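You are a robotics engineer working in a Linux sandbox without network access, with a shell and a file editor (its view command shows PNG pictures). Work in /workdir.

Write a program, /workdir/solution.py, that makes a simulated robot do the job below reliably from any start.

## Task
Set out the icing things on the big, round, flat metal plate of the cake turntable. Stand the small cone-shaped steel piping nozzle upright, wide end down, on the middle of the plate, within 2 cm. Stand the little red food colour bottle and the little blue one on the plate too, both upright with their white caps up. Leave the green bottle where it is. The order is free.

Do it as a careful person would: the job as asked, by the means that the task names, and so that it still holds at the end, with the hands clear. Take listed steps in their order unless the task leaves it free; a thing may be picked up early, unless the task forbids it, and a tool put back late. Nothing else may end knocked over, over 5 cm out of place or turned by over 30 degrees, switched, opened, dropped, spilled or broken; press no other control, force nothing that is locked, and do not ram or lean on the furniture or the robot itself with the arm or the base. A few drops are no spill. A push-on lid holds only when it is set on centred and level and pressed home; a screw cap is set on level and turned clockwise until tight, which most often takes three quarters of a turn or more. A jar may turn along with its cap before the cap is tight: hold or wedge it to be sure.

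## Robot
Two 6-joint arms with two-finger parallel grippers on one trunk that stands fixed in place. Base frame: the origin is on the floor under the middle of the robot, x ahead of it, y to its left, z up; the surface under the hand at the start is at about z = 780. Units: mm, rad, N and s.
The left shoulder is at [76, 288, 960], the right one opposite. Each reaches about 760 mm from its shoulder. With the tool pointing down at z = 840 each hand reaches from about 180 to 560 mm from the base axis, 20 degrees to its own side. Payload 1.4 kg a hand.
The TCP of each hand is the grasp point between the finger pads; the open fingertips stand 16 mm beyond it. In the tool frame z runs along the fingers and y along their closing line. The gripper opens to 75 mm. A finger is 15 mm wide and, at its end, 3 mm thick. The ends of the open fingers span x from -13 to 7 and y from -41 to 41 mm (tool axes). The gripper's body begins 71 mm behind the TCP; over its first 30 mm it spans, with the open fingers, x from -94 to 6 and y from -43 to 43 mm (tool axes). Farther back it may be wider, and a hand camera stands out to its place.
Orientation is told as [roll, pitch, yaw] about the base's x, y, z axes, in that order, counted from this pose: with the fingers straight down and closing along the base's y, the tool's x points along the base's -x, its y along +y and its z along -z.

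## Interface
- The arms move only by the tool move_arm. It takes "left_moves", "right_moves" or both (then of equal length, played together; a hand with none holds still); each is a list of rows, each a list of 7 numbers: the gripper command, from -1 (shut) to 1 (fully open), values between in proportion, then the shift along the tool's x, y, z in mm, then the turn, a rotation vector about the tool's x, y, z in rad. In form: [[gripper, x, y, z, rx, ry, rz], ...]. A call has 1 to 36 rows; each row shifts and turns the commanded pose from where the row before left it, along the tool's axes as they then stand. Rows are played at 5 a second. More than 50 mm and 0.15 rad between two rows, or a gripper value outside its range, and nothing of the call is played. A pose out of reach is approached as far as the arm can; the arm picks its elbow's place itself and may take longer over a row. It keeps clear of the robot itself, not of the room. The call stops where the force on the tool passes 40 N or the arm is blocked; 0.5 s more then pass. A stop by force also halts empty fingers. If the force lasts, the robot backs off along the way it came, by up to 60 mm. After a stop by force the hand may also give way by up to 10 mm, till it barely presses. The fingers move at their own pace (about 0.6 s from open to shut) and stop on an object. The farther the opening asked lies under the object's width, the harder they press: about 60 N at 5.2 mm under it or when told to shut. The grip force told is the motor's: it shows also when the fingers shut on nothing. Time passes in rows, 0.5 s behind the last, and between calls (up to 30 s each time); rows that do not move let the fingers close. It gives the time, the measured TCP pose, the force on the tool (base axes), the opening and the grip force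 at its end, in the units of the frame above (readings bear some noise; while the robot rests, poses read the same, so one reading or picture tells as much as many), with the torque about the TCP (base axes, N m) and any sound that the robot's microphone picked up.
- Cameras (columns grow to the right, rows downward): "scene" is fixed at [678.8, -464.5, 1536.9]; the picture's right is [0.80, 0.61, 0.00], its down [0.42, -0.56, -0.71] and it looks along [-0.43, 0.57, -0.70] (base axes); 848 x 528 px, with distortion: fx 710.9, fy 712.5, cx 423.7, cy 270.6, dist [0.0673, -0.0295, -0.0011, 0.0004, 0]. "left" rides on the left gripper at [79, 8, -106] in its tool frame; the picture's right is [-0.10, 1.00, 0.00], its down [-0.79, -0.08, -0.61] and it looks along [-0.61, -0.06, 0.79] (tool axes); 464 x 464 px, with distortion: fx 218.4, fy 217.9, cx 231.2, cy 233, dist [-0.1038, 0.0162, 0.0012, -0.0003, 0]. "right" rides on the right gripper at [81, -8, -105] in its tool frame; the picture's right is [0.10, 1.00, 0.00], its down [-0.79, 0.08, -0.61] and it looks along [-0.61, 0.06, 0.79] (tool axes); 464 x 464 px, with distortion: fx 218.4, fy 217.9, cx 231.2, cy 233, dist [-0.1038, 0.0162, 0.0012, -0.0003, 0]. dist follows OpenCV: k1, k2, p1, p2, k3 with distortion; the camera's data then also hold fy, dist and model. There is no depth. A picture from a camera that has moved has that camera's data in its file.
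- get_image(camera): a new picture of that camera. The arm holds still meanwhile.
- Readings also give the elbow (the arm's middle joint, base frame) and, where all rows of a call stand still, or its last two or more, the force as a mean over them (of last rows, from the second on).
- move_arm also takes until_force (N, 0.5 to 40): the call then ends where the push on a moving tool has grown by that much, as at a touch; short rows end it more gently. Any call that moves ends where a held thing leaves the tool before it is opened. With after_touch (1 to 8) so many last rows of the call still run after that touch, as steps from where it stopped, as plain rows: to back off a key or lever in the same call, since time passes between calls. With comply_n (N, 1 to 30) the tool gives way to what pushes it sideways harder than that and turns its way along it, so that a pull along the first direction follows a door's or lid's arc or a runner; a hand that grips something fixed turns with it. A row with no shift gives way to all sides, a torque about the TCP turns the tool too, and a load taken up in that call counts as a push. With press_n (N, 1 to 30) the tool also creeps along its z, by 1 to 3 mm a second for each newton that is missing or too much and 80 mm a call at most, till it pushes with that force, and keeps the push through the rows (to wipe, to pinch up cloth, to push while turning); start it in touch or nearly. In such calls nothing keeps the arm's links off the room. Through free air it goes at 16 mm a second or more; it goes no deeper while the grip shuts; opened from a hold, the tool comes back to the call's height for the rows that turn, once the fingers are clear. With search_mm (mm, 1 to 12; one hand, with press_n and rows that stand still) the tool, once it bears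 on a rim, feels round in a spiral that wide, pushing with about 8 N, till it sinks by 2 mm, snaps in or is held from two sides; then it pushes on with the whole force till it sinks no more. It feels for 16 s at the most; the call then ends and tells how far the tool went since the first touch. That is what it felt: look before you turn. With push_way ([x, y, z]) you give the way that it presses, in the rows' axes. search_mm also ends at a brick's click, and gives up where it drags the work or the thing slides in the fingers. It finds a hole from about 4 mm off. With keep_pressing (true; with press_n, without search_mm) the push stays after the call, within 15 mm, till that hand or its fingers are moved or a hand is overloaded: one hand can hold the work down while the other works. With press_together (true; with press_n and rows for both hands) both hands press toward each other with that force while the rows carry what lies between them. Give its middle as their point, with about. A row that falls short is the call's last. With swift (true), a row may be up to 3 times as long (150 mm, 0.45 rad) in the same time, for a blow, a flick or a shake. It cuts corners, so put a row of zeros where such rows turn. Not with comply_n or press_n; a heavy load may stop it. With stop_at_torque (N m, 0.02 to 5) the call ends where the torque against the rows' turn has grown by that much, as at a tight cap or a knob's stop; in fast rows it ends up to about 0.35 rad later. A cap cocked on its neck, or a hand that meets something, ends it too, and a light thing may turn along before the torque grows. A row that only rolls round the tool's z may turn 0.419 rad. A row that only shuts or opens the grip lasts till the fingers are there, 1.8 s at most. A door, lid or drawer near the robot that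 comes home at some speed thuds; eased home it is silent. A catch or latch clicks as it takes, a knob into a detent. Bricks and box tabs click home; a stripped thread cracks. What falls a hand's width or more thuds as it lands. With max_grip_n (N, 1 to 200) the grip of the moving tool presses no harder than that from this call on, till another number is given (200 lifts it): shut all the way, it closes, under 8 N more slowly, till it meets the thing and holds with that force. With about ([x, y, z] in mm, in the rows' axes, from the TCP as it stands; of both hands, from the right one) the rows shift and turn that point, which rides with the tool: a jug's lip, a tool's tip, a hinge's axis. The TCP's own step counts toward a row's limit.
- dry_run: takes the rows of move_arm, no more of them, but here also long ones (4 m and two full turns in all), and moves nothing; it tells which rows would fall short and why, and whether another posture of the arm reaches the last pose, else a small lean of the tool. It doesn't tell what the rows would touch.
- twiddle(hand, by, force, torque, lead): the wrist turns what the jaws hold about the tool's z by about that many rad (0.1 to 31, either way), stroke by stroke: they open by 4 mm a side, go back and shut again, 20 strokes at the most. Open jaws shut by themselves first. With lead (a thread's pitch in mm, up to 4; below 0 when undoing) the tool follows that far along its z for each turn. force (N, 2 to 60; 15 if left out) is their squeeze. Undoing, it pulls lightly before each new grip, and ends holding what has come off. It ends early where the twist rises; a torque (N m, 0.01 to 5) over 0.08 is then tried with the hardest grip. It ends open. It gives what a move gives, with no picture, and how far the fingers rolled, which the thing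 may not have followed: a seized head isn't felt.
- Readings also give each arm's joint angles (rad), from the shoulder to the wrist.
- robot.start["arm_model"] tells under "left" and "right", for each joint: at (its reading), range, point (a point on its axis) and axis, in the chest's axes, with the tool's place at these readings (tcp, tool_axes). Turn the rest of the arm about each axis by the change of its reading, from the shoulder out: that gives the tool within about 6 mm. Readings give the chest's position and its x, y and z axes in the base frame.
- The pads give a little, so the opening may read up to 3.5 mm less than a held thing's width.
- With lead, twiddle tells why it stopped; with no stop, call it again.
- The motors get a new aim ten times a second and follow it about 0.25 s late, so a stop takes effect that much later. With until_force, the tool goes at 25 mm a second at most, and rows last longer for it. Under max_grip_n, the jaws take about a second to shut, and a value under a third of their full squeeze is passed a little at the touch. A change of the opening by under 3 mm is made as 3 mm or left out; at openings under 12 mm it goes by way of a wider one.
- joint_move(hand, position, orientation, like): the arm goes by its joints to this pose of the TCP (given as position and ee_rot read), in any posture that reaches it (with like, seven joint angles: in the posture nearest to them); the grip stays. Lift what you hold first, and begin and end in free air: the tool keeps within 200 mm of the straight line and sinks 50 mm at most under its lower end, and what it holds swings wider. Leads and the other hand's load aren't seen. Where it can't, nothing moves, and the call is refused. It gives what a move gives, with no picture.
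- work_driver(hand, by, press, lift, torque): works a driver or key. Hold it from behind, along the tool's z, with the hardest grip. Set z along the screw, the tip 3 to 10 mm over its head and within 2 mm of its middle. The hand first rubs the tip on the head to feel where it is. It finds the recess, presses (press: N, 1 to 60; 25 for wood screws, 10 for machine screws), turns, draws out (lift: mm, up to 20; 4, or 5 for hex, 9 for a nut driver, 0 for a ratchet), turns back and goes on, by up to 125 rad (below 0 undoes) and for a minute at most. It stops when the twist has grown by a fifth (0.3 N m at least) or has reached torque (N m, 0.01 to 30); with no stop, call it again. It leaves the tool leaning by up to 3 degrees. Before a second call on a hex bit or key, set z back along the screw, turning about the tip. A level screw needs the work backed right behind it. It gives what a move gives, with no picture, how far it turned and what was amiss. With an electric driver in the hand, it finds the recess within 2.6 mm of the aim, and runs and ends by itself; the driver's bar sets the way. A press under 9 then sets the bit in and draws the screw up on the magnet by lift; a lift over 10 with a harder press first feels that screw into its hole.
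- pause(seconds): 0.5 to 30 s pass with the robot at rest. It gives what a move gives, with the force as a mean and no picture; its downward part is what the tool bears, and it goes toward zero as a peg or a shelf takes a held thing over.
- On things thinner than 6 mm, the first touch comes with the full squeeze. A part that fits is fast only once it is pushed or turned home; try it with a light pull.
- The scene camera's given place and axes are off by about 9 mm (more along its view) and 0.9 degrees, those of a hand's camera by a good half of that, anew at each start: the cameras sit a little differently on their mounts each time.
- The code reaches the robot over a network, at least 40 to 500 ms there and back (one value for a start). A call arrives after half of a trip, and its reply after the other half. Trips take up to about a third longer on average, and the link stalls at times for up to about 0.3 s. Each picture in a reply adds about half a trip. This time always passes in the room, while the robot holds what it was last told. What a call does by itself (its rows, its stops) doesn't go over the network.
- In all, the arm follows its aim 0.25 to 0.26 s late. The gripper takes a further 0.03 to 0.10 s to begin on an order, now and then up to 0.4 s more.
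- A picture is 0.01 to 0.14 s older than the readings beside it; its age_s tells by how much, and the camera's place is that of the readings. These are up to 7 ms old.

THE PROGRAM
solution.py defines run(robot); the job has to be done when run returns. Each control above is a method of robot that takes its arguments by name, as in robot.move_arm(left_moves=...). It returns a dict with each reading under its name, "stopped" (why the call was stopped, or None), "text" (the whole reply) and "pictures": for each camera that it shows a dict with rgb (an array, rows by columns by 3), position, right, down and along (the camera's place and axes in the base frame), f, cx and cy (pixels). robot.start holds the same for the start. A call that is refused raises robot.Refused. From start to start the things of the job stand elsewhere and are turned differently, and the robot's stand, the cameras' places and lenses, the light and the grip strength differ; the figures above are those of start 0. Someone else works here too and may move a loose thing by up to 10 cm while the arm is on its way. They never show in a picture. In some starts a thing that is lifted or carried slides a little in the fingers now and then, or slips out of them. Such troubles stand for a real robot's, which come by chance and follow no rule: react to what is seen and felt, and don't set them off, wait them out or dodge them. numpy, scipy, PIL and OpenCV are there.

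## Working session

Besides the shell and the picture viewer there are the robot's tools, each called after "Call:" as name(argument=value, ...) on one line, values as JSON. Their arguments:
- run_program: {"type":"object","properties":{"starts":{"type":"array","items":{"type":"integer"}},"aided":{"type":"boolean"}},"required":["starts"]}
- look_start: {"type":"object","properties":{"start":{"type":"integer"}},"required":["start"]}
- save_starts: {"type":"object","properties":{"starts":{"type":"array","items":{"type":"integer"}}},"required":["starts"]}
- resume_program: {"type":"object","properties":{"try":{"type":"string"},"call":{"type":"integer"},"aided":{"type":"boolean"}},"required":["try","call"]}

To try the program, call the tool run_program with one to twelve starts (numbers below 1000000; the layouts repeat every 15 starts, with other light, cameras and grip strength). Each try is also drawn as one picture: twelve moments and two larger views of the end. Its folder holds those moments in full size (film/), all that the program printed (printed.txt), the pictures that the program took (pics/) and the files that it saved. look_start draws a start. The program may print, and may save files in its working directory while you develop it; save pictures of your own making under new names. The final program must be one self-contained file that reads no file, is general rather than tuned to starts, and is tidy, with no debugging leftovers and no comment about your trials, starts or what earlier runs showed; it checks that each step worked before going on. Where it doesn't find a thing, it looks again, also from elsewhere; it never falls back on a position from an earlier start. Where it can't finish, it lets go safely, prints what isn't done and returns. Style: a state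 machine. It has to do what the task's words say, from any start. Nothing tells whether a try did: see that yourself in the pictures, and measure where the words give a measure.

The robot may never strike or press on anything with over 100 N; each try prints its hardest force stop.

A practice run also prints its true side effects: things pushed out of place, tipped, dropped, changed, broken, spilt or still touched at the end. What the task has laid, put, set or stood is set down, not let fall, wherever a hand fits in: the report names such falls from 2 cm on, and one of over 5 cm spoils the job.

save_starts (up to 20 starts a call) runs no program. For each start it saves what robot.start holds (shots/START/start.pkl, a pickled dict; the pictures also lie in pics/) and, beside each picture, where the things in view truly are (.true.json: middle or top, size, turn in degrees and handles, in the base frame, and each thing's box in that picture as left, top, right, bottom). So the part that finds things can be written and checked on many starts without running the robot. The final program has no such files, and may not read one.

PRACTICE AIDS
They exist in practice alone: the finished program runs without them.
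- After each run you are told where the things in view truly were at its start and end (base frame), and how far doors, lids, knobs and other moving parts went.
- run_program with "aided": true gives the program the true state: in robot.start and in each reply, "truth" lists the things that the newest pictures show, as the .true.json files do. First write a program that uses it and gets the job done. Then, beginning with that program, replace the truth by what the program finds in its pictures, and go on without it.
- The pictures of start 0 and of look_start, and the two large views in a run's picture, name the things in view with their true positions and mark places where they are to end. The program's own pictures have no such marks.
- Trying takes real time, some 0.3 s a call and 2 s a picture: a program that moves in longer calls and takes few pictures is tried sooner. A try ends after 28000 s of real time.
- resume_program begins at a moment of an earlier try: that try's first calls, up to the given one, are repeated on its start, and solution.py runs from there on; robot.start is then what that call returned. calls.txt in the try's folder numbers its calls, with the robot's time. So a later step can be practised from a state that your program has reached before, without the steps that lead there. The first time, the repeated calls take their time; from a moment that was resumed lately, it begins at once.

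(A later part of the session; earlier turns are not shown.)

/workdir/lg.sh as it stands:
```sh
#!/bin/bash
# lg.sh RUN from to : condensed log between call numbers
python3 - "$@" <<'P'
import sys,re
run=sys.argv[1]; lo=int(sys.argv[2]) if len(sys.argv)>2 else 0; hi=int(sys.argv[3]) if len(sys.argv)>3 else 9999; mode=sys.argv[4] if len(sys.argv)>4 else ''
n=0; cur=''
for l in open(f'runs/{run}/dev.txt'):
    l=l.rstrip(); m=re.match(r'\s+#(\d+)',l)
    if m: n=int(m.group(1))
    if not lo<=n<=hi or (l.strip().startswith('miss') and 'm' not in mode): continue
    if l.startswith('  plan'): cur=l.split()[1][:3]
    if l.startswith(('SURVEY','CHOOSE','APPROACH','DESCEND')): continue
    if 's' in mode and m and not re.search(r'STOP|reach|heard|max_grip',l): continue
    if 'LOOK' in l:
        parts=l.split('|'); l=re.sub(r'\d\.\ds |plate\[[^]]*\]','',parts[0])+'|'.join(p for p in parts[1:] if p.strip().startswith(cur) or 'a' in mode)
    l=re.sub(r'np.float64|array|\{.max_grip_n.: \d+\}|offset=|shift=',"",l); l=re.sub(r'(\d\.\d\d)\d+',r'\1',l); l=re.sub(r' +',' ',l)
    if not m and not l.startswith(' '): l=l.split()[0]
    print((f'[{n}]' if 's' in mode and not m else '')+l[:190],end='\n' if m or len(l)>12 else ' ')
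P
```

```bash
cd /workdir && cat src/p3.py
```

```text
# ---------------------------------------------------------------- clearance

BEAM_LOW, BEAM_HIGH = np.array([-200.0, -430.0, 700.0]), np.array([170.0, 430.0, 862.0])
WANTED_SLACK = np.array([0.1, 0.1, 0.25, 0.1, 0.1, 0.1])
OVER_THINGS_Z = TABLE_Z + BOTTLE.height
# The grips themselves keep the fingertips off the floor, so these count as standing higher.
TIP_ALLOWANCE = 12.0 * np.r_[np.zeros(9 + len(BODY_RADII)), np.tile(FINGER_SKIN[:, 2] > -10, 2)]


def parked(hand):
    """The joint angles at which an arm waits, out of the other's way and facing the work."""
    side = SIDES[hand]
    return joint_angles(hand, Pose((280, 400 * side, 1010), tool_axes(-0.6 * side, 0.35)))


def robot_balls(hand):
    """Groups of balls that cover this arm's own base, and the other arm as it is parked."""
    other = OTHER_HAND[hand]
    centres, radii = arm_balls(other, parked(other), FULL_GAP)
    bases = [arm_base(side) - depth * UP for side in SIDES for depth in (0, 30, 60, 90)]
    return [(bases, np.full(8, 66.0)),
            (np.r_[np.linspace(arm_base(other), centres[0], 5), centres[:9]], np.full(14, 52.0)),
            (tool_pose(other, parked(other))([(-20, 0, -70)]), [130.0])]


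def box_distance(*beyond):
    """Signed distance to a box, from how far points lie beyond its faces along each axis."""
    beyond = np.stack(beyond, axis=-1)
    return length(np.maximum(beyond, 0)) + np.minimum(beyond.max(axis=-1), 0)


def between(hand, a, b, shift, turn):
    """Joint angles on the straight way from a to b, with the tool's steps about this small."""
    poses = [tool_pose(hand, q) for q in np.linspace(a, b, 5)]
    count = 4 * max(max(length(p.p - n.p) / shift, length(p.turn_to(n)) / turn)
                    for p, n in zip(poses, poses[1:]))
    return list(np.linspace(a, b, max(1, math.ceil(count)) + 1)[1:])


class Room:
    """What an arm has to keep clear of: table, turntable, robot and resting things."""

    def __init__(self, world, hand, without=None, extra=()):
        self.hand, self.plate, self.errors = hand, world.plate, world.joint_errors(hand)
        self.shunned = world.shunned
        things = [world.balls_of(thing) for thing in world.resting() if thing is not without]
        balls = [*robot_balls(hand), *things, *extra]
        self.centres, self.radii = (np.concatenate(part) for part in zip(*balls))
        self.groups = np.cumsum([0] + [len(radii) for _, radii in balls[:-1]])

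    def clearances(self, centres, radii, table=TABLE_Z, allowance=0):
        """How far these balls keep from the table, the plate, its foot, and each other obstacle."""
        out, z = length(centres[:, :2] - self.plate[:2]), centres[:, 2] + allowance
        discs = [box_distance(out - radius, np.maximum(low - z, z - high))
                 for radius, low, high in TURNTABLE_DISCS]
        beam = box_distance(*np.maximum(BEAM_LOW - centres, centres - BEAM_HIGH).T)
        fixed = np.array([z - table, discs[0], np.min(discs[1:], axis=0), beam]) - radii
        apart = np.min(cdist(self.centres, centres) - radii, axis=1) - self.radii
        return np.r_[fixed.min(axis=1), np.minimum.reduceat(apart, self.groups)]

    def arm_clearances(self, q, gap, load=None, table=TABLE_Z):
        """The same for the arm, with a load of balls in tool axes."""
        centres, radii = arm_balls(self.hand, q, gap)
        if load:
            centres = np.r_[centres, tool_pose(self.hand, q)(load[0])]
            radii = np.r_[radii, load[1]]
        return self.clearances(centres, radii, table)

    def is_open(self, q, gap, load=None, margin=12):
        """Whether the arm is clear of all, and higher than anything that stands on the table."""
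        return self.arm_clearances(q, gap, load, table=OVER_THINGS_Z).min() > margin

    def slack(self, q):
        """How far each joint is from the end of its range; the elbow's ends at full stretch."""
        return np.minimum(q - self.errors - JOINT_LOW, JOINT_HIGH - q + self.errors)

    def reach(self, pose, slack):
        """The joint angles for a tool pose, or None where they would leave less slack."""
        q = joint_angles(self.hand, pose)
        return None if q is None or self.slack(q).min() < slack else q

    def cost(self, pose, gap, least=4):
        """How awkward and how tight it is to have the tool at this pose."""
        q = self.reach(pose, 0.05 if least else 0.01)
        if q is None:
            return math.inf
        clearances = self.clearances(*arm_balls(self.hand, q, gap), allowance=TIP_ALLOWANCE)
        if clearances.min() < least:
            return math.inf
        tightness = np.exp(-clearances / 7)
        return (3 * tightness[0] + 10 * tightness[1:].sum()
                + 3 * np.exp(-self.slack(q) / WANTED_SLACK).sum()
                + 0.15 * q[5] ** 2 + 0.5 * (q[4] - math.pi / 2) ** 2
                + 6 * sum(pose.distance(shunned) < 20 for shunned in self.shunned))

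    def way_in_cost(self, pose, opening):
        """Of coming up to a pose with open fingers, or of leaving it."""
        worst = 0
        for way in (0, STAND_OFF / 2, STAND_OFF):
            if worst < math.inf:
                worst = max(worst, self.cost(pose.backed_off(way), opening))
        return worst

    def moved(self, q, shift):
        """Joint angles with the tool shifted; it leans outward where the arm is at its end."""
        pose, swing = tool_pose(self.hand, q), rot_z(-SIDES[self.hand] * q[0])
        for lean in np.arange(0, 0.8, 0.04):
            moved = self.reach(Pose(pose.p + shift, swing @ rot_y(-lean) @ swing.T @ pose.R), 0.02)
            if moved is not None:
                return moved
        return None

    def ladder(self, q, gap, load):
        """Joint angles that lead up step by step, and round the plate's rim if it is in the way."""
        rungs, clearances = [q], self.arm_clearances(q, gap, load)
        while len(rungs) < 18:
            out = heading(azimuth(tool_pose(self.hand, rungs[-1]).p - self.plate))
            shifts = 15 * UP, 8 * UP + 10 * out, 10 * out
            for margin, shift in itertools.product((14, 9, 5), shifts):
                rung = self.moved(rungs[-1], shift)
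                if rung is not None:
                    there = self.arm_clearances(rung, gap, load)
                    if np.all(there > np.minimum(margin, clearances - 0.5)):
                        break
            else:
                break
            rungs.append(rung)
            clearances = there
        return rungs

    def levelled(self, way):
        """The same way with the tool turned so that its load doesn't swing over, or None."""
        poses, levelled = [tool_pose(self.hand, q) for q in way], way[:1]
        ups = np.linspace(UP @ poses[0].R, UP @ poses[-1].R, len(way))
        for pose, up in zip(poses[1:], ups[1:]):
            turn = Rotation.align_vectors([UP], [pose.R @ up])[0].as_matrix()
            q = self.reach(Pose(pose.p, turn @ pose.R), 0.01)
            if q is None or length(q - levelled[-1]) > 0.4:
                return None
            levelled.append(q)
        return levelled

    def route(self, start, goal, gap, load=None):
        """Two lists of joint angles to go through: up and across above all things, then down."""
        def is_clear(q):
            return self.is_open(q, gap, load, margin)

        up, down = self.ladder(start, gap, load), self.ladder(goal, gap, load)
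        step = 18 if load else 26
        for margin, detour in itertools.product((24, 12), ([], [parked(self.hand)])):
            ends = [[k for k, q in enumerate(rungs) if is_clear(q)][::2] for rungs in (up, down)]
            for i, j in sorted(itertools.product(*ends), key=sum):
                vias = [up[i], *detour, down[j]]
                plain = vias[:1] + [q for a, b in zip(vias, vias[1:])
                                    for q in between(self.hand, a, b, step, 0.09)]
                for across in (load and self.levelled(plain), plain):
                    if across and all(map(is_clear, across)):
                        return (up[:i] + across)[1:], down[:j][::-1]
        return None


# ---------------------------------------------------------------- planning

PITCHES = np.arange(-0.8, 1.21, 0.1)
LYING_PITCHES = (-0.6, -0.52, -0.44, -0.34, 0.55, 0.65, 0.73, 0.8)
YAWS = np.arange(60) * 2 * np.pi / 60
STAND_OFF = 45.0                        # from where the hand comes in along its fingers
OVER_PLACE = 20.0                       # from where a thing is lowered
OVER_FLOOR = 3.0                        # of the fingertips at a lying thing, before they touch down
BOTTLE_RING = 68.0                      # from the middle of the plate
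PULL_SHIFTS = np.r_[[(0, 0, 0)], 45 * ring(8), 90 * ring(12), 140 * ring(16), 190 * ring(16)]
SIGHT = np.array([-0.42, 0.0, 0.91])    # past the fingers, from the camera, in tool axes


@dataclass
class Grip:
    hand: str
    held: Pose          # of the thing's base, in tool axes
    width: float
    opening: float
    spin: float = 0.0   # of the hand round the thing's axis, when it takes it

    def tool_at(self, pose):
        """The tool's pose for taking a thing that has this pose."""
        return pose @ Pose((0, 0, 0), rot_z(self.spin)) @ self.held.inverse()


@dataclass
class Place:
    offset: np.ndarray  # from the middle of the plate's top
    yaw: float


@dataclass
class Pull:
    """Of a lying thing along its floor: first the shift, then the turn about its middle."""
    shift: np.ndarray
    turn: float

    def poses(self, start, middle):
        """The tool's poses on the way."""
        shifted = start.shifted(self.shift)
        pivot = Pose(middle + self.shift)
        turns = np.linspace(0, self.turn, 2 + int(abs(self.turn) / 0.15))[1:]
        return start.steps_to(shifted, 15, 1) + [
            pivot @ Pose((0, 0, 0), rot_z(turn)) @ pivot.inverse() @ shifted for turn in turns]


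def lying_hold(shape, height, yaw, pitch):
    """A lying thing's pose in the axes of a tool that has come down on it at this height."""
    axes = tool_axes(yaw, pitch)
    corners = TIP_CORNERS @ axes.T
    place = (height, 0, OVER_FLOOR) - np.r_[corners.mean(axis=0)[:2], corners[:, 2].min()]
    return Pose(place, axes).inverse() @ shape.lying_pose(np.zeros(3), 0)


class Planner:
    def __init__(self, world):
        self.world = world
        self.table_from = math.inf      # the least x at which the table is known to be

    def taking_pose(self, thing, grip):
        return grip.tool_at(self.world.pose_of(thing))

    def setting_pose(self, place, held):
        return Pose(self.world.plate + place.offset, rot_z(place.yaw)) @ held.inverse()

    def first_lift(self, thing):
        """How far a thing may be lifted straight up."""
        centres, radii = self.world.balls_of(thing)
        near_rim = length(centres[:, :2] - self.world.plate[:2]) < PLATE_RADIUS + radii + 6
        if thing.floor == PLATE_Z or not near_rim.any():
            return 14
        return min(14, (PLATE_UNDERSIDE_Z - np.max((centres[:, 2] + radii)[near_rim])) * 0.6)

    def note_table(self):
        """The table reaches at least as near as the foot and the things that stand on it."""
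        standing = [self.world.pose_of(thing).p[0] for thing in self.world.resting()
                    if thing.posture == "standing" and thing.sightings > 1]
        self.table_from = min(self.table_from, self.world.plate[0] - FOOT_RADIUS, *standing)

    def best_move(self, thing):
        """The grip and the place with which a thing is best moved."""
        best = math.inf, None, None
        takings = [self._best_taking(thing, *hold) for hold in self._holds(thing)]
        for taking, grip in sorted(takings, key=lambda option: option[0]):
            if taking + 2 >= best[0]:
                break
            setting, place = self.best_place(thing, grip, best[0] - taking)
            if place and self._has_routes(thing, grip, place):
                best = taking + setting, grip, place
        return best[1:]

    def best_place(self, thing, grip, bound=math.inf):
        """The cost and the place where a thing in this grip is best stood down."""
        best, emptied = (bound, None), Room(self.world, grip.hand, without=thing)
        for dislike, offset in self._spots(thing):
            stood = thing.shape.balls_at(Pose(self.world.plate + offset))
            apart = emptied.clearances(*stood)[3:].min()
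            if apart < 25 or dislike + 20 / apart >= best[0]:
                continue
            dislike += 20 / apart
            room = Room(self.world, grip.hand, without=thing, extra=[stood])
            for yaw in YAWS[::2]:
                pose = self.setting_pose(Place(offset, yaw), grip.held)
                if dislike + room.cost(pose, grip.opening) < best[0]:
                    cost = dislike + max(room.way_in_cost(pose, grip.opening),
                                         emptied.cost(pose.shifted(OVER_PLACE * UP), grip.width))
                    if cost < best[0]:
                        best = cost, Place(offset, yaw)
        return best

    def _spots(self, thing):
        """Where a thing may be stood, from the middle of the plate's top, and how little each
        is liked: its goals, then stopovers on the plate or the table, to be taken anew."""
        world, origin = self.world, self.world.expected_place(thing)
        goals = [np.zeros(3)] if thing is world.nozzle else BOTTLE_RING * ring(12)
        on_table = [offset for offset in 210 * ring(12) + (TABLE_Z - PLATE_Z) * UP
                    if self.table_from - world.plate[0] < offset[0] < 50]
        waiting = [world.pose_of(other).p for other in world.resting()
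                   if other is not thing and other.floor == TABLE_Z]
        kinds = [(0, goals), (10, 96 * ring(12)), (13, on_table)]
        stopped_over = thing.posture == "standing" and thing.floor == PLATE_Z
        for dislike, offsets in kinds[:1] if stopped_over else kinds:
            for offset in offsets:
                spot = world.plate + offset
                in_the_way = sum(12 * math.exp(-length((spot - p)[:2]) / 45) for p in waiting)
                if not dislike or thing.posture != "standing" or length(spot - origin) > 40:
                    yield dislike + in_the_way + length(spot - origin) / 250, offset

    @staticmethod
    def _holds(thing):
        """The ways in which a thing may sit in a hand: how little each is liked, the grip,
        and the openings and spins that it may be taken with."""
        shape = thing.shape
        if thing.posture == "standing":
            for hand, (height, dislike, openings), pitch in itertools.product(
                    SIDES, shape.grips, PITCHES):
                axes = tool_axes(0, pitch)
                held = Pose(height * UP - axes @ PAD, axes).inverse()
                grip = Grip(hand, held, shape.width_at(height - PAD[2]), openings[0])
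                yield dislike + (pitch - 0.35) ** 2, grip, openings, YAWS
            return
        openings = shape.grips[0][2]
        for hand, height, pitch in itertools.product(SIDES, shape.lying_grips, LYING_PITCHES):
            spin = math.pi * (pitch > 0)    # so that the fingers point at the base
            held = lying_hold(shape, height, spin, pitch) @ Pose((0, 0, 0), rot_z(spin))
            grip = Grip(hand, held, shape.width_at(height - 5), openings[0], spin)
            yield 0, grip, openings, [spin]

    def _best_taking(self, thing, dislike, hold, openings, spins):
        """The cost and the grip with which a thing is best taken into this hold."""
        best, room = (math.inf, None), Room(self.world, hold.hand)
        emptied = Room(self.world, hold.hand, without=thing)
        for opening in openings:
            for spin in spins:
                grip = replace(hold, opening=opening, spin=spin)
                pose = self.taking_pose(thing, grip)
                if room.cost(pose, opening) < best[0]:
                    cost = (max(room.way_in_cost(pose, opening), emptied.cost(pose, grip.width))
                            + 4 * self._unseen(thing, pose))
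                    if cost < best[0]:
                        best = cost, grip
            if best[0] < 4:
                break
        return best[0] + dislike, best[1]

    def _unseen(self, thing, pose):
        """The share of a thing that is hidden from a hand that comes up to this pose."""
        camera = pose.backed_off(STAND_OFF / 2)(CAMERA_PLACE)
        return self.world.hidden(thing, self.world.balls_of(thing)[0], camera).mean()

    def _can_come_up(self, thing, grip):
        before = joint_angles(grip.hand, self.taking_pose(thing, grip).backed_off(STAND_OFF))
        return Room(self.world, grip.hand).route(parked(grip.hand), before, grip.opening)

    def _has_routes(self, thing, grip, place):
        lifted, over = (joint_angles(grip.hand, pose) for pose in (
            self.taking_pose(thing, grip).shifted(self.first_lift(thing) * UP),
            self.setting_pose(place, grip.held).shifted(OVER_PLACE * UP)))
        return (lifted is not None and self._can_come_up(thing, grip)
                and Room(self.world, grip.hand, without=thing).route(
                    lifted, over, grip.width, thing.shape.balls_at(grip.held)))

    def best_pull(self, thing):
        """The grip and the pull that bring a lying thing to where it can be stood up."""
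        middle, (centres, radii) = self.world.middle_of(thing), self.world.balls_of(thing)
        options = [(taking + pulling, grip, pull) for (taking, grip), (pulling, pull)
                   in itertools.product(self._straddles(thing)[:24], self._pulls(thing))]
        for _, grip, pull in sorted(options, key=lambda option: option[0]):
            room, start = Room(self.world, grip.hand, without=thing), self.taking_pose(thing, grip)
            load = start.inverse()(centres)
            least = np.minimum(room.clearances(centres, radii)[2:] - 1, 10)
            poses = pull.poses(start, middle)
            if (room.way_in_cost(poses[-1], grip.opening) < 20
                    and all(room.cost(pose, 30) < math.inf
                            and np.all(room.clearances(pose(load), radii)[2:] > least)
                            for pose in poses)
                    and self._can_come_up(thing, grip)):
                return grip, pull
        return None, None

    def _straddles(self, thing):
        """Grips that get a lying thing between the fingers, also askew, the best first."""
        options = []
        for hand in SIDES:
            room, emptied = Room(self.world, hand), Room(self.world, hand, without=thing)
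            for share, yaw, pitch, opening in grid((0.2, 0.35, 0.5, 0.65, 0.85), YAWS[::2],
                                                   (-0.6, -0.45, -0.2, 0.1, 0.4, 0.6, 0.8),
                                                   (40, 56, 75)):
                held = lying_hold(thing.shape, share * thing.shape.height, yaw, pitch)
                grip = Grip(hand, held, 0, opening)
                pose = self.taking_pose(thing, grip)
                cost = room.way_in_cost(pose, opening)
                if cost < math.inf and emptied.cost(pose, 15) < math.inf:
                    cost += 5 * abs(math.sin(yaw)) + 3 * abs(share - 0.4)
                    options.append((cost + 2 * self._unseen(thing, pose), grip))
        return sorted(options, key=lambda option: option[0])

    def _pulls(self, thing):
        """Pulls into the open, with the cost of standing the thing up after each, best first."""
        rooms = {hand: Room(self.world, hand, without=thing) for hand in SIDES}
        settings = [(self.best_place(thing, grip)[0], grip) for _, grip, _, _ in self._holds(thing)]
        middle, options = self.world.middle_of(thing), []
        for shift in PULL_SHIFTS:
            off_centre = length((middle + shift - self.world.plate)[:2])
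            if (off_centre > 70 if thing.floor == PLATE_Z else off_centre < 175
                    or middle[0] + shift[0] < min(middle[0], self.table_from)):
                continue
            for turn in np.arange(-6, 7) * np.pi / 6:
                pull = Pull(shift, turn)
                pose = pull.poses(self.world.pose_of(thing), middle)[-1]
                cost = min((setting + rooms[grip.hand].way_in_cost(grip.tool_at(pose), grip.opening)
                            for setting, grip in settings if setting < 30), default=math.inf)
                if length(shift) > 50 or cost < 30 and (turn or shift.any()):
                    options.append((min(cost, 30) + length(shift) / 60 + abs(turn), pull))
        return sorted(options, key=lambda option: option[0])

    def viewpoints(self, target, thing):
        """Hands and joint angles for a clear look at a thing at this point, the best first."""
        options = []
        for hand in SIDES:
            room = Room(self.world, hand)
            for yaw, pitch, distance in grid(YAWS[::4], (-0.2, 0.1, 0.4, 0.7), (230, 290, 370)):
                axes = tool_axes(yaw, pitch)
                pose = Pose(target - axes @ (CAMERA_PLACE + distance * SIGHT), axes)
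                cost, offset = room.cost(pose, FULL_GAP, least=30), pose.p - self.world.plate
                if cost == math.inf or length(offset[:2]) > (380 if offset[0] < 30 else 130):
                    continue    # what stands behind the turntable isn't known
                q, around = joint_angles(hand, pose), target + 15 * ring(6)
                if room.is_open(q, FULL_GAP, margin=30):
                    hidden = self.world.hidden(thing, around, pose(CAMERA_PLACE)).mean()
                    if hidden < 0.6:
                        cost += 10 * hidden + distance / 200 + (pitch - 0.3) ** 2
                        options.append((cost, hand, q))
        return sorted(options, key=lambda option: option[0])
```

Call:
run_program(starts=[58,31,47,40,41,4,12,27], aided=true)

```text
start 58: the program ran to its end; ended at 145 s after 83 calls; force stops 0; side effects: none; picture: runs/022_start58/film.png
truly, at the start (base frame, mm): piping nozzle middle [343.0, 215.0, 801.0], turned 75.0 degrees; cake turntable plate top top [520.0, 189.0, 874.0], turned 90.0 degrees; food colour bottle middle [373.0, 7.0, 817.0], turned -151.0 degrees; food colour bottle middle [676.0, -103.0, 817.0], turned -59.0 degrees; oil dish middle [420.0, -410.0, 798.0], turned 90.0 degrees; small baking tin middle [640.0, -410.0, 787.0], turned 90.0 degrees; cake turntable plate middle [520.0, 189.0, 868.0], turned to -0.0 degrees (shut 0.0, open 360.0); cake turntable middle [520.0, 189.0, 820.0], turned -90.0 degrees; food colour bottle middle [700.0, -51.0, 817.0], turned 90.0 degrees; pastry brush middle [800.0, -250.0, 785.0], turned 90.0 degrees
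truly, at the end (base frame, mm): piping nozzle middle [525.0, 188.0, 895.0], turned 110.0 degrees; cake turntable plate top top [520.0, 189.0, 874.0], turned 94.0 degrees; food colour bottle middle [464.0, 152.0, 911.0], turned -108.0 degrees; food colour bottle middle [556.0, 134.0, 911.0], turned -35.0 degrees; oil dish middle [420.0, -410.0, 798.0], turned 90.0 degrees; cake turntable plate middle [520.0, 189.0, 868.0], turned to 4.4 degrees (shut 0.0, open 360.0); dumpling wrapper press middle [545.0, 550.0, 808.0], turned -90.0 degrees; cake turntable middle [520.0, 189.0, 820.0], turned -90.0 degrees; small baking tin middle [640.0, -410.0, 787.0], turned 90.0 degrees; dumpling wrapper press lever middle [691.0, 550.0, 948.0], turned to 100.0 degrees (shut 0.0, open 100.0)
truly, parts that move: cake turntable plate turns from 0 (shut) to 360 (open) degrees: -0 at the start, -0 to 4.4 on the way, 4.4 at the end; table drawer eight slides from 0 (shut) to 270 (open) mm: 0 at the start, 0 to 0 on the way, 0 at the end; table drawer seven slides from 0 (shut) to 270 (open) mm: 0 at the start, 0 to 0 on the way, 0 at the end; table drawer nine slides from 0 (shut) to 270 (open) mm: 0 at the start, 0 to 0 on the way, 0 at the end; dumpling wrapper press lever turns from 0 (shut) to 100 (open) degrees: 100 at the start, 100 to 100 on the way, 100 at the end; butane stove cartridge lever slides from 0 (shut) to 52 (open) mm: 0 at the start, 0 to 0 on the way, 0 at the end
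states 35 pics 23 real 347 []

start 31: the program ran to its end; ended at 149 s after 83 calls; force stops 0; side effects: none; picture: runs/022_start31/film.png
truly, at the start (base frame, mm): piping nozzle middle [410.0, 34.0, 801.0], turned -93.0 degrees; cake turntable plate top top [520.0, -4.0, 874.0], turned 90.0 degrees; food colour bottle middle [428.0, -283.0, 817.0], turned -106.0 degrees; food colour bottle middle [640.0, -187.0, 817.0], turned -83.0 degrees; cake turntable plate middle [520.0, -4.0, 868.0], turned to -0.0 degrees (shut 0.0, open 360.0); dumpling wrapper press middle [545.0, 450.0, 808.0], turned -90.0 degrees; cake turntable middle [520.0, -4.0, 820.0], turned -90.0 degrees; dumpling wrapper press lever middle [691.0, 450.0, 948.0], turned to 100.0 degrees (shut 0.0, open 100.0)
truly, at the end (base frame, mm): piping nozzle middle [525.0, 5.0, 895.0], turned 41.0 degrees; cake turntable plate top top [520.0, -4.0, 874.0], turned 98.0 degrees; food colour bottle middle [469.0, -44.0, 911.0], turned -64.0 degrees; food colour bottle middle [563.0, -57.0, 911.0], turned -46.0 degrees; oil dish middle [420.0, -510.0, 798.0], turned 90.0 degrees; dumpling wrapper press middle [545.0, 450.0, 808.0], turned -90.0 degrees; dumpling wrapper press lever middle [691.0, 450.0, 948.0], turned to 100.0 degrees (shut 0.0, open 100.0); small baking tin middle [640.0, -510.0, 787.0], turned 90.0 degrees
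truly, parts that move: cake turntable plate turns from 0 (shut) to 360 (open) degrees: -0 at the start, -0 to 8.2 on the way, 8.2 at the end; dumpling wrapper press lever turns from 0 (shut) to 100 (open) degrees: 100 at the start, 100 to 100 on the way, 100 at the end
the piping nozzle has slid in the fingers
states 35 pics 25 real 361 []

start 47: the program ran to its end; ended at 309 s after 166 calls; force stops 0; side effects: none; picture: runs/022_start47/film.png
truly, at the start (base frame, mm): piping nozzle middle [292.0, 110.0, 801.0], turned -44.0 degrees; cake turntable plate top top [470.0, 53.0, 874.0], turned 90.0 degrees; food colour bottle middle [356.0, -90.0, 817.0], turned 143.0 degrees; food colour bottle middle [420.0, -188.0, 817.0], turned -165.0 degrees; cake turntable plate middle [470.0, 53.0, 868.0], turned to -0.0 degrees (shut 0.0, open 360.0); cake turntable middle [470.0, 53.0, 820.0], turned -90.0 degrees; oil dish middle [370.0, -460.0, 798.0], turned 90.0 degrees
truly, at the end (base frame, mm): piping nozzle middle [469.0, 49.0, 895.0], turned -166.0 degrees; cake turntable plate top top [470.0, 53.0, 874.0], turned 89.0 degrees; food colour bottle middle [417.0, 26.0, 911.0], turned 132.0 degrees; food colour bottle middle [438.0, 108.0, 911.0], turned -151.0 degrees; oil dish middle [370.0, -460.0, 798.0], turned 90.0 degrees; dumpling wrapper press middle [495.0, 500.0, 808.0], turned -90.0 degrees; dumpling wrapper press lever middle [641.0, 500.0, 948.0], turned to 100.0 degrees (shut 0.0, open 100.0); small baking tin middle [590.0, -460.0, 787.0], turned 90.0 degrees; cake turntable plate middle [470.0, 53.0, 868.0], turned to -0.8 degrees (shut 0.0, open 360.0); cake turntable middle [470.0, 53.0, 820.0], turned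 -90.0 degrees
truly, parts that move: cake turntable plate turns from 0 (shut) to 360 (open) degrees: -0 at the start, -8.2 to 1.3 on the way, -0.8 at the end; dumpling wrapper press lever turns from 0 (shut) to 100 (open) degrees: 100 at the start, 100 to 100 on the way, 100 at the end
states 61 pics 44 real 762 ['pip pull', 'pip lying']

start 40: the program ran to its end; ended at 144 s after 80 calls; force stops 0; side effects: none; picture: runs/022_start40/film.png
truly, at the start (base frame, mm): piping nozzle middle [423.0, 9.0, 801.0], turned -144.0 degrees; cake turntable plate top top [570.0, 25.0, 874.0], turned 90.0 degrees; food colour bottle middle [376.0, -97.0, 817.0], turned -160.0 degrees; food colour bottle middle [594.0, -257.0, 817.0], turned -37.0 degrees; cake turntable plate middle [570.0, 25.0, 868.0], turned to -0.0 degrees (shut 0.0, open 360.0); dumpling wrapper press middle [595.0, 500.0, 808.0], turned -90.0 degrees; cake turntable middle [570.0, 25.0, 820.0], turned -90.0 degrees
truly, at the end (base frame, mm): piping nozzle middle [574.0, 30.0, 895.0], turned -111.0 degrees; cake turntable plate top top [570.0, 25.0, 874.0], turned 94.0 degrees; food colour bottle middle [507.0, 19.0, 911.0], turned -134.0 degrees; food colour bottle middle [573.0, -40.0, 911.0], turned 6.0 degrees; oil dish middle [470.0, -460.0, 798.0], turned 90.0 degrees; dumpling wrapper press middle [595.0, 500.0, 808.0], turned -90.0 degrees; table drawer seven middle [553.0, -367.0, 671.0], slid to 0.0 (shut 0.0, open 270.0)
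truly, parts that move: cake turntable plate turns from 0 (shut) to 360 (open) degrees: -0 at the start, -0.5 to 3.6 on the way, 3.6 at the end; table drawer nine slides from 0 (shut) to 270 (open) mm: 0 at the start, 0 to 0 on the way, 0 at the end; table drawer eight slides from 0 (shut) to 270 (open) mm: 0 at the start, 0 to 0 on the way, 0 at the end; table drawer seven slides from 0 (shut) to 270 (open) mm: 0 at the start, 0 to 0 on the way, 0 at the end
states 33 pics 19 real 354 []

start 41: the program ran to its end; ended at 131 s after 86 calls; force stops 0; side effects: none; picture: runs/022_start41/film.png
truly, at the start (base frame, mm): piping nozzle middle [362.0, 39.0, 801.0], turned 23.0 degrees; cake turntable plate top top [570.0, 90.0, 874.0], turned 90.0 degrees; food colour bottle middle [416.0, -92.0, 817.0], turned -165.0 degrees; food colour bottle middle [757.0, -106.0, 817.0], turned -169.0 degrees; oil dish middle [470.0, -410.0, 798.0], turned 90.0 degrees; table drawer seven middle [553.0, -317.0, 671.0], slid to 0.0 (shut 0.0, open 270.0); small baking tin middle [690.0, -410.0, 787.0], turned 90.0 degrees; cake turntable plate middle [570.0, 90.0, 868.0], turned to -0.0 degrees (shut 0.0, open 360.0); food colour bottle middle [750.0, -150.0, 817.0], turned 90.0 degrees; cake turntable middle [570.0, 90.0, 820.0], turned -90.0 degrees
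truly, at the end (base frame, mm): piping nozzle middle [575.0, 87.0, 895.0], turned 69.0 degrees; cake turntable plate top top [570.0, 90.0, 874.0], turned 108.0 degrees; food colour bottle middle [510.0, 84.0, 911.0], turned -139.0 degrees; food colour bottle middle [572.0, 24.0, 911.0], turned -139.0 degrees; oil dish middle [470.0, -410.0, 798.0], turned 90.0 degrees; dumpling wrapper press middle [595.0, 550.0, 808.0], turned -90.0 degrees; cake turntable plate middle [570.0, 90.0, 868.0], turned to 17.8 degrees (shut 0.0, open 360.0); table drawer seven middle [553.0, -317.0, 671.0], slid to 0.0 (shut 0.0, open 270.0)
truly, parts that move: table drawer seven slides from 0 (shut) to 270 (open) mm: 0 at the start, 0 to 0 on the way, 0 at the end; cake turntable plate turns from 0 (shut) to 360 (open) degrees: -0 at the start, -0 to 18.2 on the way, 17.8 at the end; table drawer eight slides from 0 (shut) to 270 (open) mm: 0 at the start, 0 to 0 on the way, 0 at the end; butane stove cartridge lever slides from 0 (shut) to 52 (open) mm: 0 at the start, 0 to 0 on the way, 0 at the end
states 35 pics 23 real 309 []

start 4: the program ran to its end; ended at 429 s after 228 calls; force stops 0; side effects: none; picture: runs/022_start4/film.png
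truly, at the start (base frame, mm): piping nozzle middle [333.0, 144.0, 801.0], turned -73.0 degrees; cake turntable plate top top [470.0, 232.0, 874.0], turned 90.0 degrees; food colour bottle middle [342.0, 216.0, 817.0], turned 110.0 degrees; food colour bottle middle [554.0, -6.0, 817.0], turned -51.0 degrees; oil dish middle [370.0, -410.0, 798.0], turned 90.0 degrees; small baking tin middle [590.0, -410.0, 787.0], turned 90.0 degrees; cake turntable plate middle [470.0, 232.0, 868.0], turned to -0.0 degrees (shut 0.0, open 360.0); cake turntable middle [470.0, 232.0, 820.0], turned -90.0 degrees; pastry brush middle [750.0, -250.0, 785.0], turned 90.0 degrees; food colour bottle middle [650.0, -8.0, 817.0], turned 90.0 degrees; dumpling wrapper press middle [495.0, 550.0, 808.0], turned -90.0 degrees
truly, at the end (base frame, mm): piping nozzle middle [470.0, 235.0, 895.0], turned 5.0 degrees; cake turntable plate top top [470.0, 232.0, 874.0], turned 88.0 degrees; food colour bottle middle [415.0, 203.0, 911.0], turned 124.0 degrees; food colour bottle middle [535.0, 196.0, 911.0], turned -69.0 degrees; oil dish middle [370.0, -410.0, 798.0], turned 90.0 degrees; cake turntable plate middle [470.0, 232.0, 868.0], turned to -2.1 degrees (shut 0.0, open 360.0); cake turntable middle [470.0, 232.0, 820.0], turned -90.0 degrees; dumpling wrapper press middle [495.0, 550.0, 808.0], turned -90.0 degrees; small baking tin middle [590.0, -410.0, 787.0], turned 90.0 degrees; dumpling wrapper press lever middle [641.0, 550.0, 948.0], turned to 100.0 degrees (shut 0.0, open 100.0)
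truly, parts that move: cake turntable plate turns from 0 (shut) to 360 (open) degrees: -0 at the start, -3.4 to 1.4 on the way, -2.1 at the end; dumpling wrapper press lever turns from 0 (shut) to 100 (open) degrees: 100 at the start, 100 to 100 on the way, 100 at the end
CARRY: stopped in row 6 (left hand): the held thing left the tool; the commanded pose is now the measured one
the piping nozzle has slipped out of the fingers
CARRY: stopped in row 28 (right hand): the held thing left the tool; the commanded pose is now the measured one
the piping nozzle has slid in the fingers
the piping nozzle has slipped out of the fingers
SET_DOWN: stopped in row 1 (right hand): the held thing left the tool; the commanded pose is now the measured one
the piping nozzle has slipped out of the fingers
states 89 pics 63 real 938 ['pip pull', 'pip lying', 'pip lying', 'pip lying']

start 12: the program ran to its end; ended at 142 s after 76 calls; force stops 0; side effects: none; picture: runs/022_start12/film.png
truly, at the start (base frame, mm): piping nozzle middle [333.0, 158.0, 801.0], turned 36.0 degrees; cake turntable plate top top [483.0, 150.0, 874.0], turned 90.0 degrees; food colour bottle middle [387.0, -31.0, 817.0], turned -146.0 degrees; food colour bottle middle [464.0, -58.0, 817.0], turned -63.0 degrees; oil dish middle [420.0, -410.0, 798.0], turned 90.0 degrees; cake turntable plate middle [483.0, 150.0, 868.0], turned to -0.0 degrees (shut 0.0, open 360.0); small baking tin middle [640.0, -410.0, 787.0], turned 90.0 degrees; cake turntable middle [483.0, 150.0, 820.0], turned -90.0 degrees; food colour bottle middle [663.0, -90.0, 817.0], turned 90.0 degrees; pastry brush middle [800.0, -250.0, 785.0], turned 90.0 degrees
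truly, at the end (base frame, mm): piping nozzle middle [485.0, 152.0, 895.0], turned 63.0 degrees; cake turntable plate top top [483.0, 150.0, 874.0], turned 91.0 degrees; food colour bottle middle [418.0, 146.0, 911.0], turned -129.0 degrees; food colour bottle middle [489.0, 87.0, 911.0], turned -51.0 degrees; oil dish middle [420.0, -410.0, 798.0], turned 90.0 degrees; cake turntable plate middle [483.0, 150.0, 868.0], turned to 1.2 degrees (shut 0.0, open 360.0); cake turntable middle [483.0, 150.0, 820.0], turned -90.0 degrees; dumpling wrapper press middle [545.0, 550.0, 808.0], turned -90.0 degrees; small baking tin middle [640.0, -410.0, 787.0], turned 90.0 degrees; dumpling wrapper press lever middle [691.0, 550.0, 948.0], turned to 100.0 degrees (shut 0.0, open 100.0)
truly, parts that move: cake turntable plate turns from 0 (shut) to 360 (open) degrees: -0 at the start, -3.4 to 1.2 on the way, 1.2 at the end; dumpling wrapper press lever turns from 0 (shut) to 100 (open) degrees: 100 at the start, 100 to 100 on the way, 100 at the end
states 38 pics 23 real 337 []

start 27: the program ran to its end; ended at 127 s after 67 calls; force stops 0; side effects: none; picture: runs/022_start27/film.png
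truly, at the start (base frame, mm): piping nozzle middle [333.0, 158.0, 801.0], turned 36.0 degrees; cake turntable plate top top [483.0, 150.0, 874.0], turned 90.0 degrees; food colour bottle middle [387.0, -31.0, 817.0], turned -146.0 degrees; food colour bottle middle [464.0, -58.0, 817.0], turned -63.0 degrees; oil dish middle [420.0, -410.0, 798.0], turned 90.0 degrees; small baking tin middle [640.0, -410.0, 787.0], turned 90.0 degrees; cake turntable plate middle [483.0, 150.0, 868.0], turned to -0.0 degrees (shut 0.0, open 360.0); cake turntable middle [483.0, 150.0, 820.0], turned -90.0 degrees; food colour bottle middle [663.0, -90.0, 817.0], turned 90.0 degrees; pastry brush middle [800.0, -250.0, 785.0], turned 90.0 degrees
truly, at the end (base frame, mm): piping nozzle middle [483.0, 153.0, 895.0], turned 65.0 degrees; cake turntable plate top top [483.0, 150.0, 874.0], turned 95.0 degrees; food colour bottle middle [418.0, 145.0, 911.0], turned -131.0 degrees; food colour bottle middle [486.0, 86.0, 911.0], turned -56.0 degrees; oil dish middle [420.0, -410.0, 798.0], turned 90.0 degrees; cake turntable plate middle [483.0, 150.0, 868.0], turned to 4.6 degrees (shut 0.0, open 360.0); cake turntable middle [483.0, 150.0, 820.0], turned -90.0 degrees; dumpling wrapper press middle [545.0, 550.0, 808.0], turned -90.0 degrees; small baking tin middle [640.0, -410.0, 787.0], turned 90.0 degrees; dumpling wrapper press lever middle [691.0, 550.0, 948.0], turned to 100.0 degrees (shut 0.0, open 100.0)
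truly, parts that move: cake turntable plate turns from 0 (shut) to 360 (open) degrees: -0 at the start, -0.1 to 4.8 on the way, 4.6 at the end; dumpling wrapper press lever turns from 0 (shut) to 100 (open) degrees: 100 at the start, 100 to 100 on the way, 100 at the end
states 34 pics 20 real 301 []
```

```bash
cd /workdir; ./lg.sh 022_start47 0 50
```

```text
 #0 LOOK scene [0.87, 0.67, 0.73, 0.87] err[ 0.5 -18.1] red+1 st [ 355.9 -108.6 0. ] err[ -0.1 -18.6 0. ] tilt0 | blu+1 st [ 420.2 -207.4 0. ] err[ 0.2 -19.4 0. ] tilt0 | gre-0 None | pip+1 
 #0 LOOK left [0.94, 0.81, 0.69, 0.57, 0.6] err[ 0.5 -10.1] red+2 st [ 356. -100.6 0. ] err[ -0. -10.6 0. ] tilt0 | blu+2 st [ 419.7 -199.7 0. ] err[ -0.3 -11.7 0. ] tilt0 | gre-0 None | pip
 #0 LOOK right [0.94, 0.86, 0.65, 0.64, 0.83] err[ 3.3 -8.5] red+3 st [ 359.8 -100. 0. ] err[ 3.8 -10. 0. ] tilt0 | blu+3 st [ 424.2 -198.6 0. ] err[ 4.2 -10.6 0. ] tilt0 | gre-0 None | pip+
 plan piping nozzle standing left h16 op50 pitch 0.80 spin 294 -> Place(([0., 0., 0.]), yaw=(5.65))
 #1 t9 r rows12 g1.00 pos[ 281.9 -399.8 1004.2] F[ 2.1 -0.8 2. ] gap75.0 gf0.0
 #2 t14 l rows19 g1.00 pos[275.6 143.9 903.4] F[ 3.3 -2.5 1.3] gap75.0 gf0.1
 #3 LOOK left [0.82, 0.82, 0.65, 0.9] err[ 3.4 -7.2] pip+4 st [294.2 102.9 0. ] err[ 2.2 -7.1 0.2] tilt0
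 #4 t16 l rows7 g0.33 pos[275.2 140.5 833.9] F[-2.3 0.4 2.9] gap49.9 gf0.0
 #5 LOOK left [0.73, 0.61, 0.54, 0.8, 0.48] err[ 3.6 -6.8] pip+5 st [294.7 103.4 0. ] err[ 2.7 -6.6 0.2] tilt0
ALIGN  #6 t18 l rows4 g0.33 pos[284. 124.7 816.3] F[-1.2 2.5 0.5] gap49.9 gf0.1
 #7 t20 l rows3 g0.33 pos[289.6 113.2 803.6] F[-5.1 3. 2.3] gap49.9 gf0.0
 #8 t21 l rows1 g0.33 pos[289.5 113.5 803.1] F[ 1.6 -0.5 -2.9] gap49.9 gf0.0
 #9 LOOK left [0.76, 0.55, 0.79] err[ 3.5 -6.4] pip+6 st [294.8 104.1 0. ] err[ 2.8 -5.9 0.2] tilt0
GRASP  #10 t24 l rows2 g-1.00 pos[288.8 113.6 803. ] F[ 2. -0.7 0. ] gap19.5 gf17.6
 #11 t25 l rows2 g-1.00 pos[287.6 114.1 816.3] F[ 0.8 0.9 -3.5] gap19.5 gf17.2 T[292. 111. 815.] 1
CARRY  #12 t30 l rows20 g-1.00 pos[464. 54.4 945.4] F[-0.1 0.1 1.4] gap18.6 gf16.2 T[470. 52. 943.] 1
 #13 t32 l rows4 g-1.00 pos[462. 55.5 914. ] F[0.1 0.6 2.3] gap18.6 gf16.3 T[467. 53. 911.] 0
SET_DOWN  #14 LOOK left [0.63, 0.8] err[ 3. -5.6] pip+7 he [ 8.7 22.3 -134.1] err[ 4.1 -4.8 1.1] tilt0
 #15 t34 l rows1 g-1.00 pos[464.1 54.8 905.5] F[ 1.6 -0.1 1.8] gap18.6 gf16.3 T[470. 52. 903.] 1
 #16 t35 l rows4 g-1.00 pos[465. 52.8 897.5] F[-3.3 1.9 2.8] gap18.6 gf16.5 T[472. 51. 895.] 1
 #17 t36 l rows2 g-1.00 pos[466.1 52.8 897.2] F[-0.8 1. 3.9] gap18.6 gf16.4 T[473. 50. 895.] 1
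 #18 t37 l rows1 g-1.00 pos[467. 53.2 898.1] F[ 0.3 -0.3 0.4] gap18.6 gf16.2 T[473. 50. 895.] 1
RELEASE  #19 t38 l rows2 g0.33 pos[466.9 53. 898.1] F[-0.5 -0.5 1.5] gap50.5 gf0.0
 #20 t40 l rows6 g0.33 pos[440.3 72.7 928.9] F[ 2.5 -2.1 -1. ] gap50.5 gf0.0
 #21 LOOK left [0.82, 0.8] err[ 2.8 -5. ] pip+2 st [476.8 43.7 0. ] err[ 3.8 -6.3 0.2] tilt0
 plan red bottle standing right h28 op56 pitch 0.60 spin 48 -> Place(([-58.9, -34. , 0. ]), yaw=(0.62))
 #22 t50 l rows19 g0.33 pos[ 281.2 399.1 1009.3] F[ 1.1 -1.3 -2.4] gap50.5 gf0.0
 #23 t53 r rows15 g1.00 pos[ 338.1 -126.5 883.5] F[3.8 0.5 1.1] gap75.0 gf0.1
 #24 LOOK right [0.96, 0.73, 0.82, 0.83, 0.46, 0.89] err[ 2.3 -5. ] red+6 st [357.8 -95.4 0. ] err[ 1.8 -5.4 0. ] tilt0 
 #25 t56 r rows6 g0.49 pos[ 334.6 -119.1 842.1] F[-0.8 -1.2 2.3] gap56.1 gf0.2
 #26 LOOK right [0.81, 0.92, 0.83, 0.82] err[ 2.4 -4.9] red+7 st [357.9 -95.2 0. ] err[ 1.9 -5.2 0. ] tilt0 
ALIGN  #27 t58 r rows4 g0.49 pos[ 348.2 -108.8 817.6] F[-2.2 -2.6 1.2] gap56.1 gf0.0
 #28 t60 r rows3 g0.49 pos[ 354.8 -100.3 801.1] F[-3.7 -2.2 1.7] gap56.1 gf0.1
 #29 t61 r rows1 g0.49 pos[ 355.2 -100.1 801.4] F[0.3 0.3 0.4] gap56.1 gf0.0
 #30 LOOK right [0.9, 0.84] err[ 3.4 -3.5] red+8 st [359.6 -94.3 0. ] err[ 3.6 -4.3 0. ] tilt0 
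 #31 t62 r rows1 g0.49 pos[357.8 -99.3 806.1] F[ 0.1 -0.1 -3.1] gap56.1 gf0.1
 #32 t63 r rows1 g0.49 pos[358. -99.8 805.9] F[-0.4 -1.2 1.2] gap56.1 gf0.1
 #33 LOOK right [0.94, 0.87] err[ 3.6 -3.3] red+9 st [359.8 -94.1 0. ] err[ 3.8 -4.1 0. ] tilt0 
GRASP  #34 t67 r rows2 g-1.00 pos[358. -99.7 805.9] F[ 0.3 0.5 -0.5] gap25.1 gf17.2
 #35 t68 r rows2 g-1.00 pos[ 356.2 -100.4 818.2] F[ 0.2 -1.6 -4.3] gap25.1 gf17.1 T[355. -92. 829.] 0
CARRY  #36 t72 r rows17 g-1.00 pos[410.1 12.6 945.1] F[2.6 0.9 2.4] gap25.1 gf17.4 T[409. 24. 954.] 1
 #37 t74 r rows4 g-1.00 pos[410. 11. 912.9] F[3.8 3. 2.3] gap25.1 gf17.0 T[408. 22. 922.] 1
SET_DOWN  #38 LOOK right [0.88, 0.88] err[ 3.8 -2.3] red+10 he [ 13.1 32. -145.1] err[ 3.8 -2.2 2.8] tilt1
 #39 t76 r rows1 g-1.00 pos[412.1 8.8 909.1] F[ 2.3 3.7 -0.4] gap25.1 gf16.8 T[409. 21. 918.] 1
 #40 t78 r rows4 g-1.00 pos[416.9 10. 900.8] F[-0.4 0.5 3.7] gap25.1 gf17.0 T[414. 22. 911.] 1
 #41 t79 r rows3 g-1.00 pos[418.2 12.2 900.6] F[4.6 3. 4.8] gap25.1 gf16.7 T[416. 24. 911.] 2
 #42 t80 r rows1 g-1.00 pos[418.7 12.5 901.1] F[-2. -0.7 0.6] gap25.1 gf17.3 T[416. 24. 911.] 2
RELEASE  #43 t81 r rows2 g0.49 pos[418.5 12.7 901. ] F[-1.4 -0.9 -0.3] gap56.1 gf0.1
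 #44 t83 r rows6 g0.49 pos[395.6 -3.1 937.8] F[6.5 4.8 2.3] gap56.1 gf0.1
 #45 LOOK right [0.83, 0.89, 0.73] err[ 3.8 -2.4] red+2 st [421.7 23.5 0. ] err[ 4.7 -1.5 0. ] tilt0 
 plan blue bottle standing left h28 op56 pitch 0.70 spin 312 -> Place(([-34. , 58.9, 0. ]), yaw=(5.65))
 #46 t94 r rows25 g0.49 pos[ 282.6 -402. 1009.3] F[2.2 0.4 1.3] gap56.1 gf0.1
 #47 t101 l rows34 g0.33 pos[ 400.1 -165.4 939.2] F[-6. 11. -2.] gap50.5 gf0.1
 #48 LOOK left [0.81, 0.75, 0.82] err[ 4.3 -1.9] blu+10 st [ 423.2 -190.5 0. ] err[ 3.2 -2.5 0. ] tilt0 
 #49 t105 l rows6 g0.49 pos[ 394.4 -164.1 853.2] F[-0.8 2.5 1.5] gap56.4 gf0.0
 #50 LOOK left [0.65, 0.76] err[ 4.3 -1.7] blu+11 st [ 423.2 -190.5 0. ] err[ 3.2 -2.5 0. ] tilt0 
ALIGN 
```

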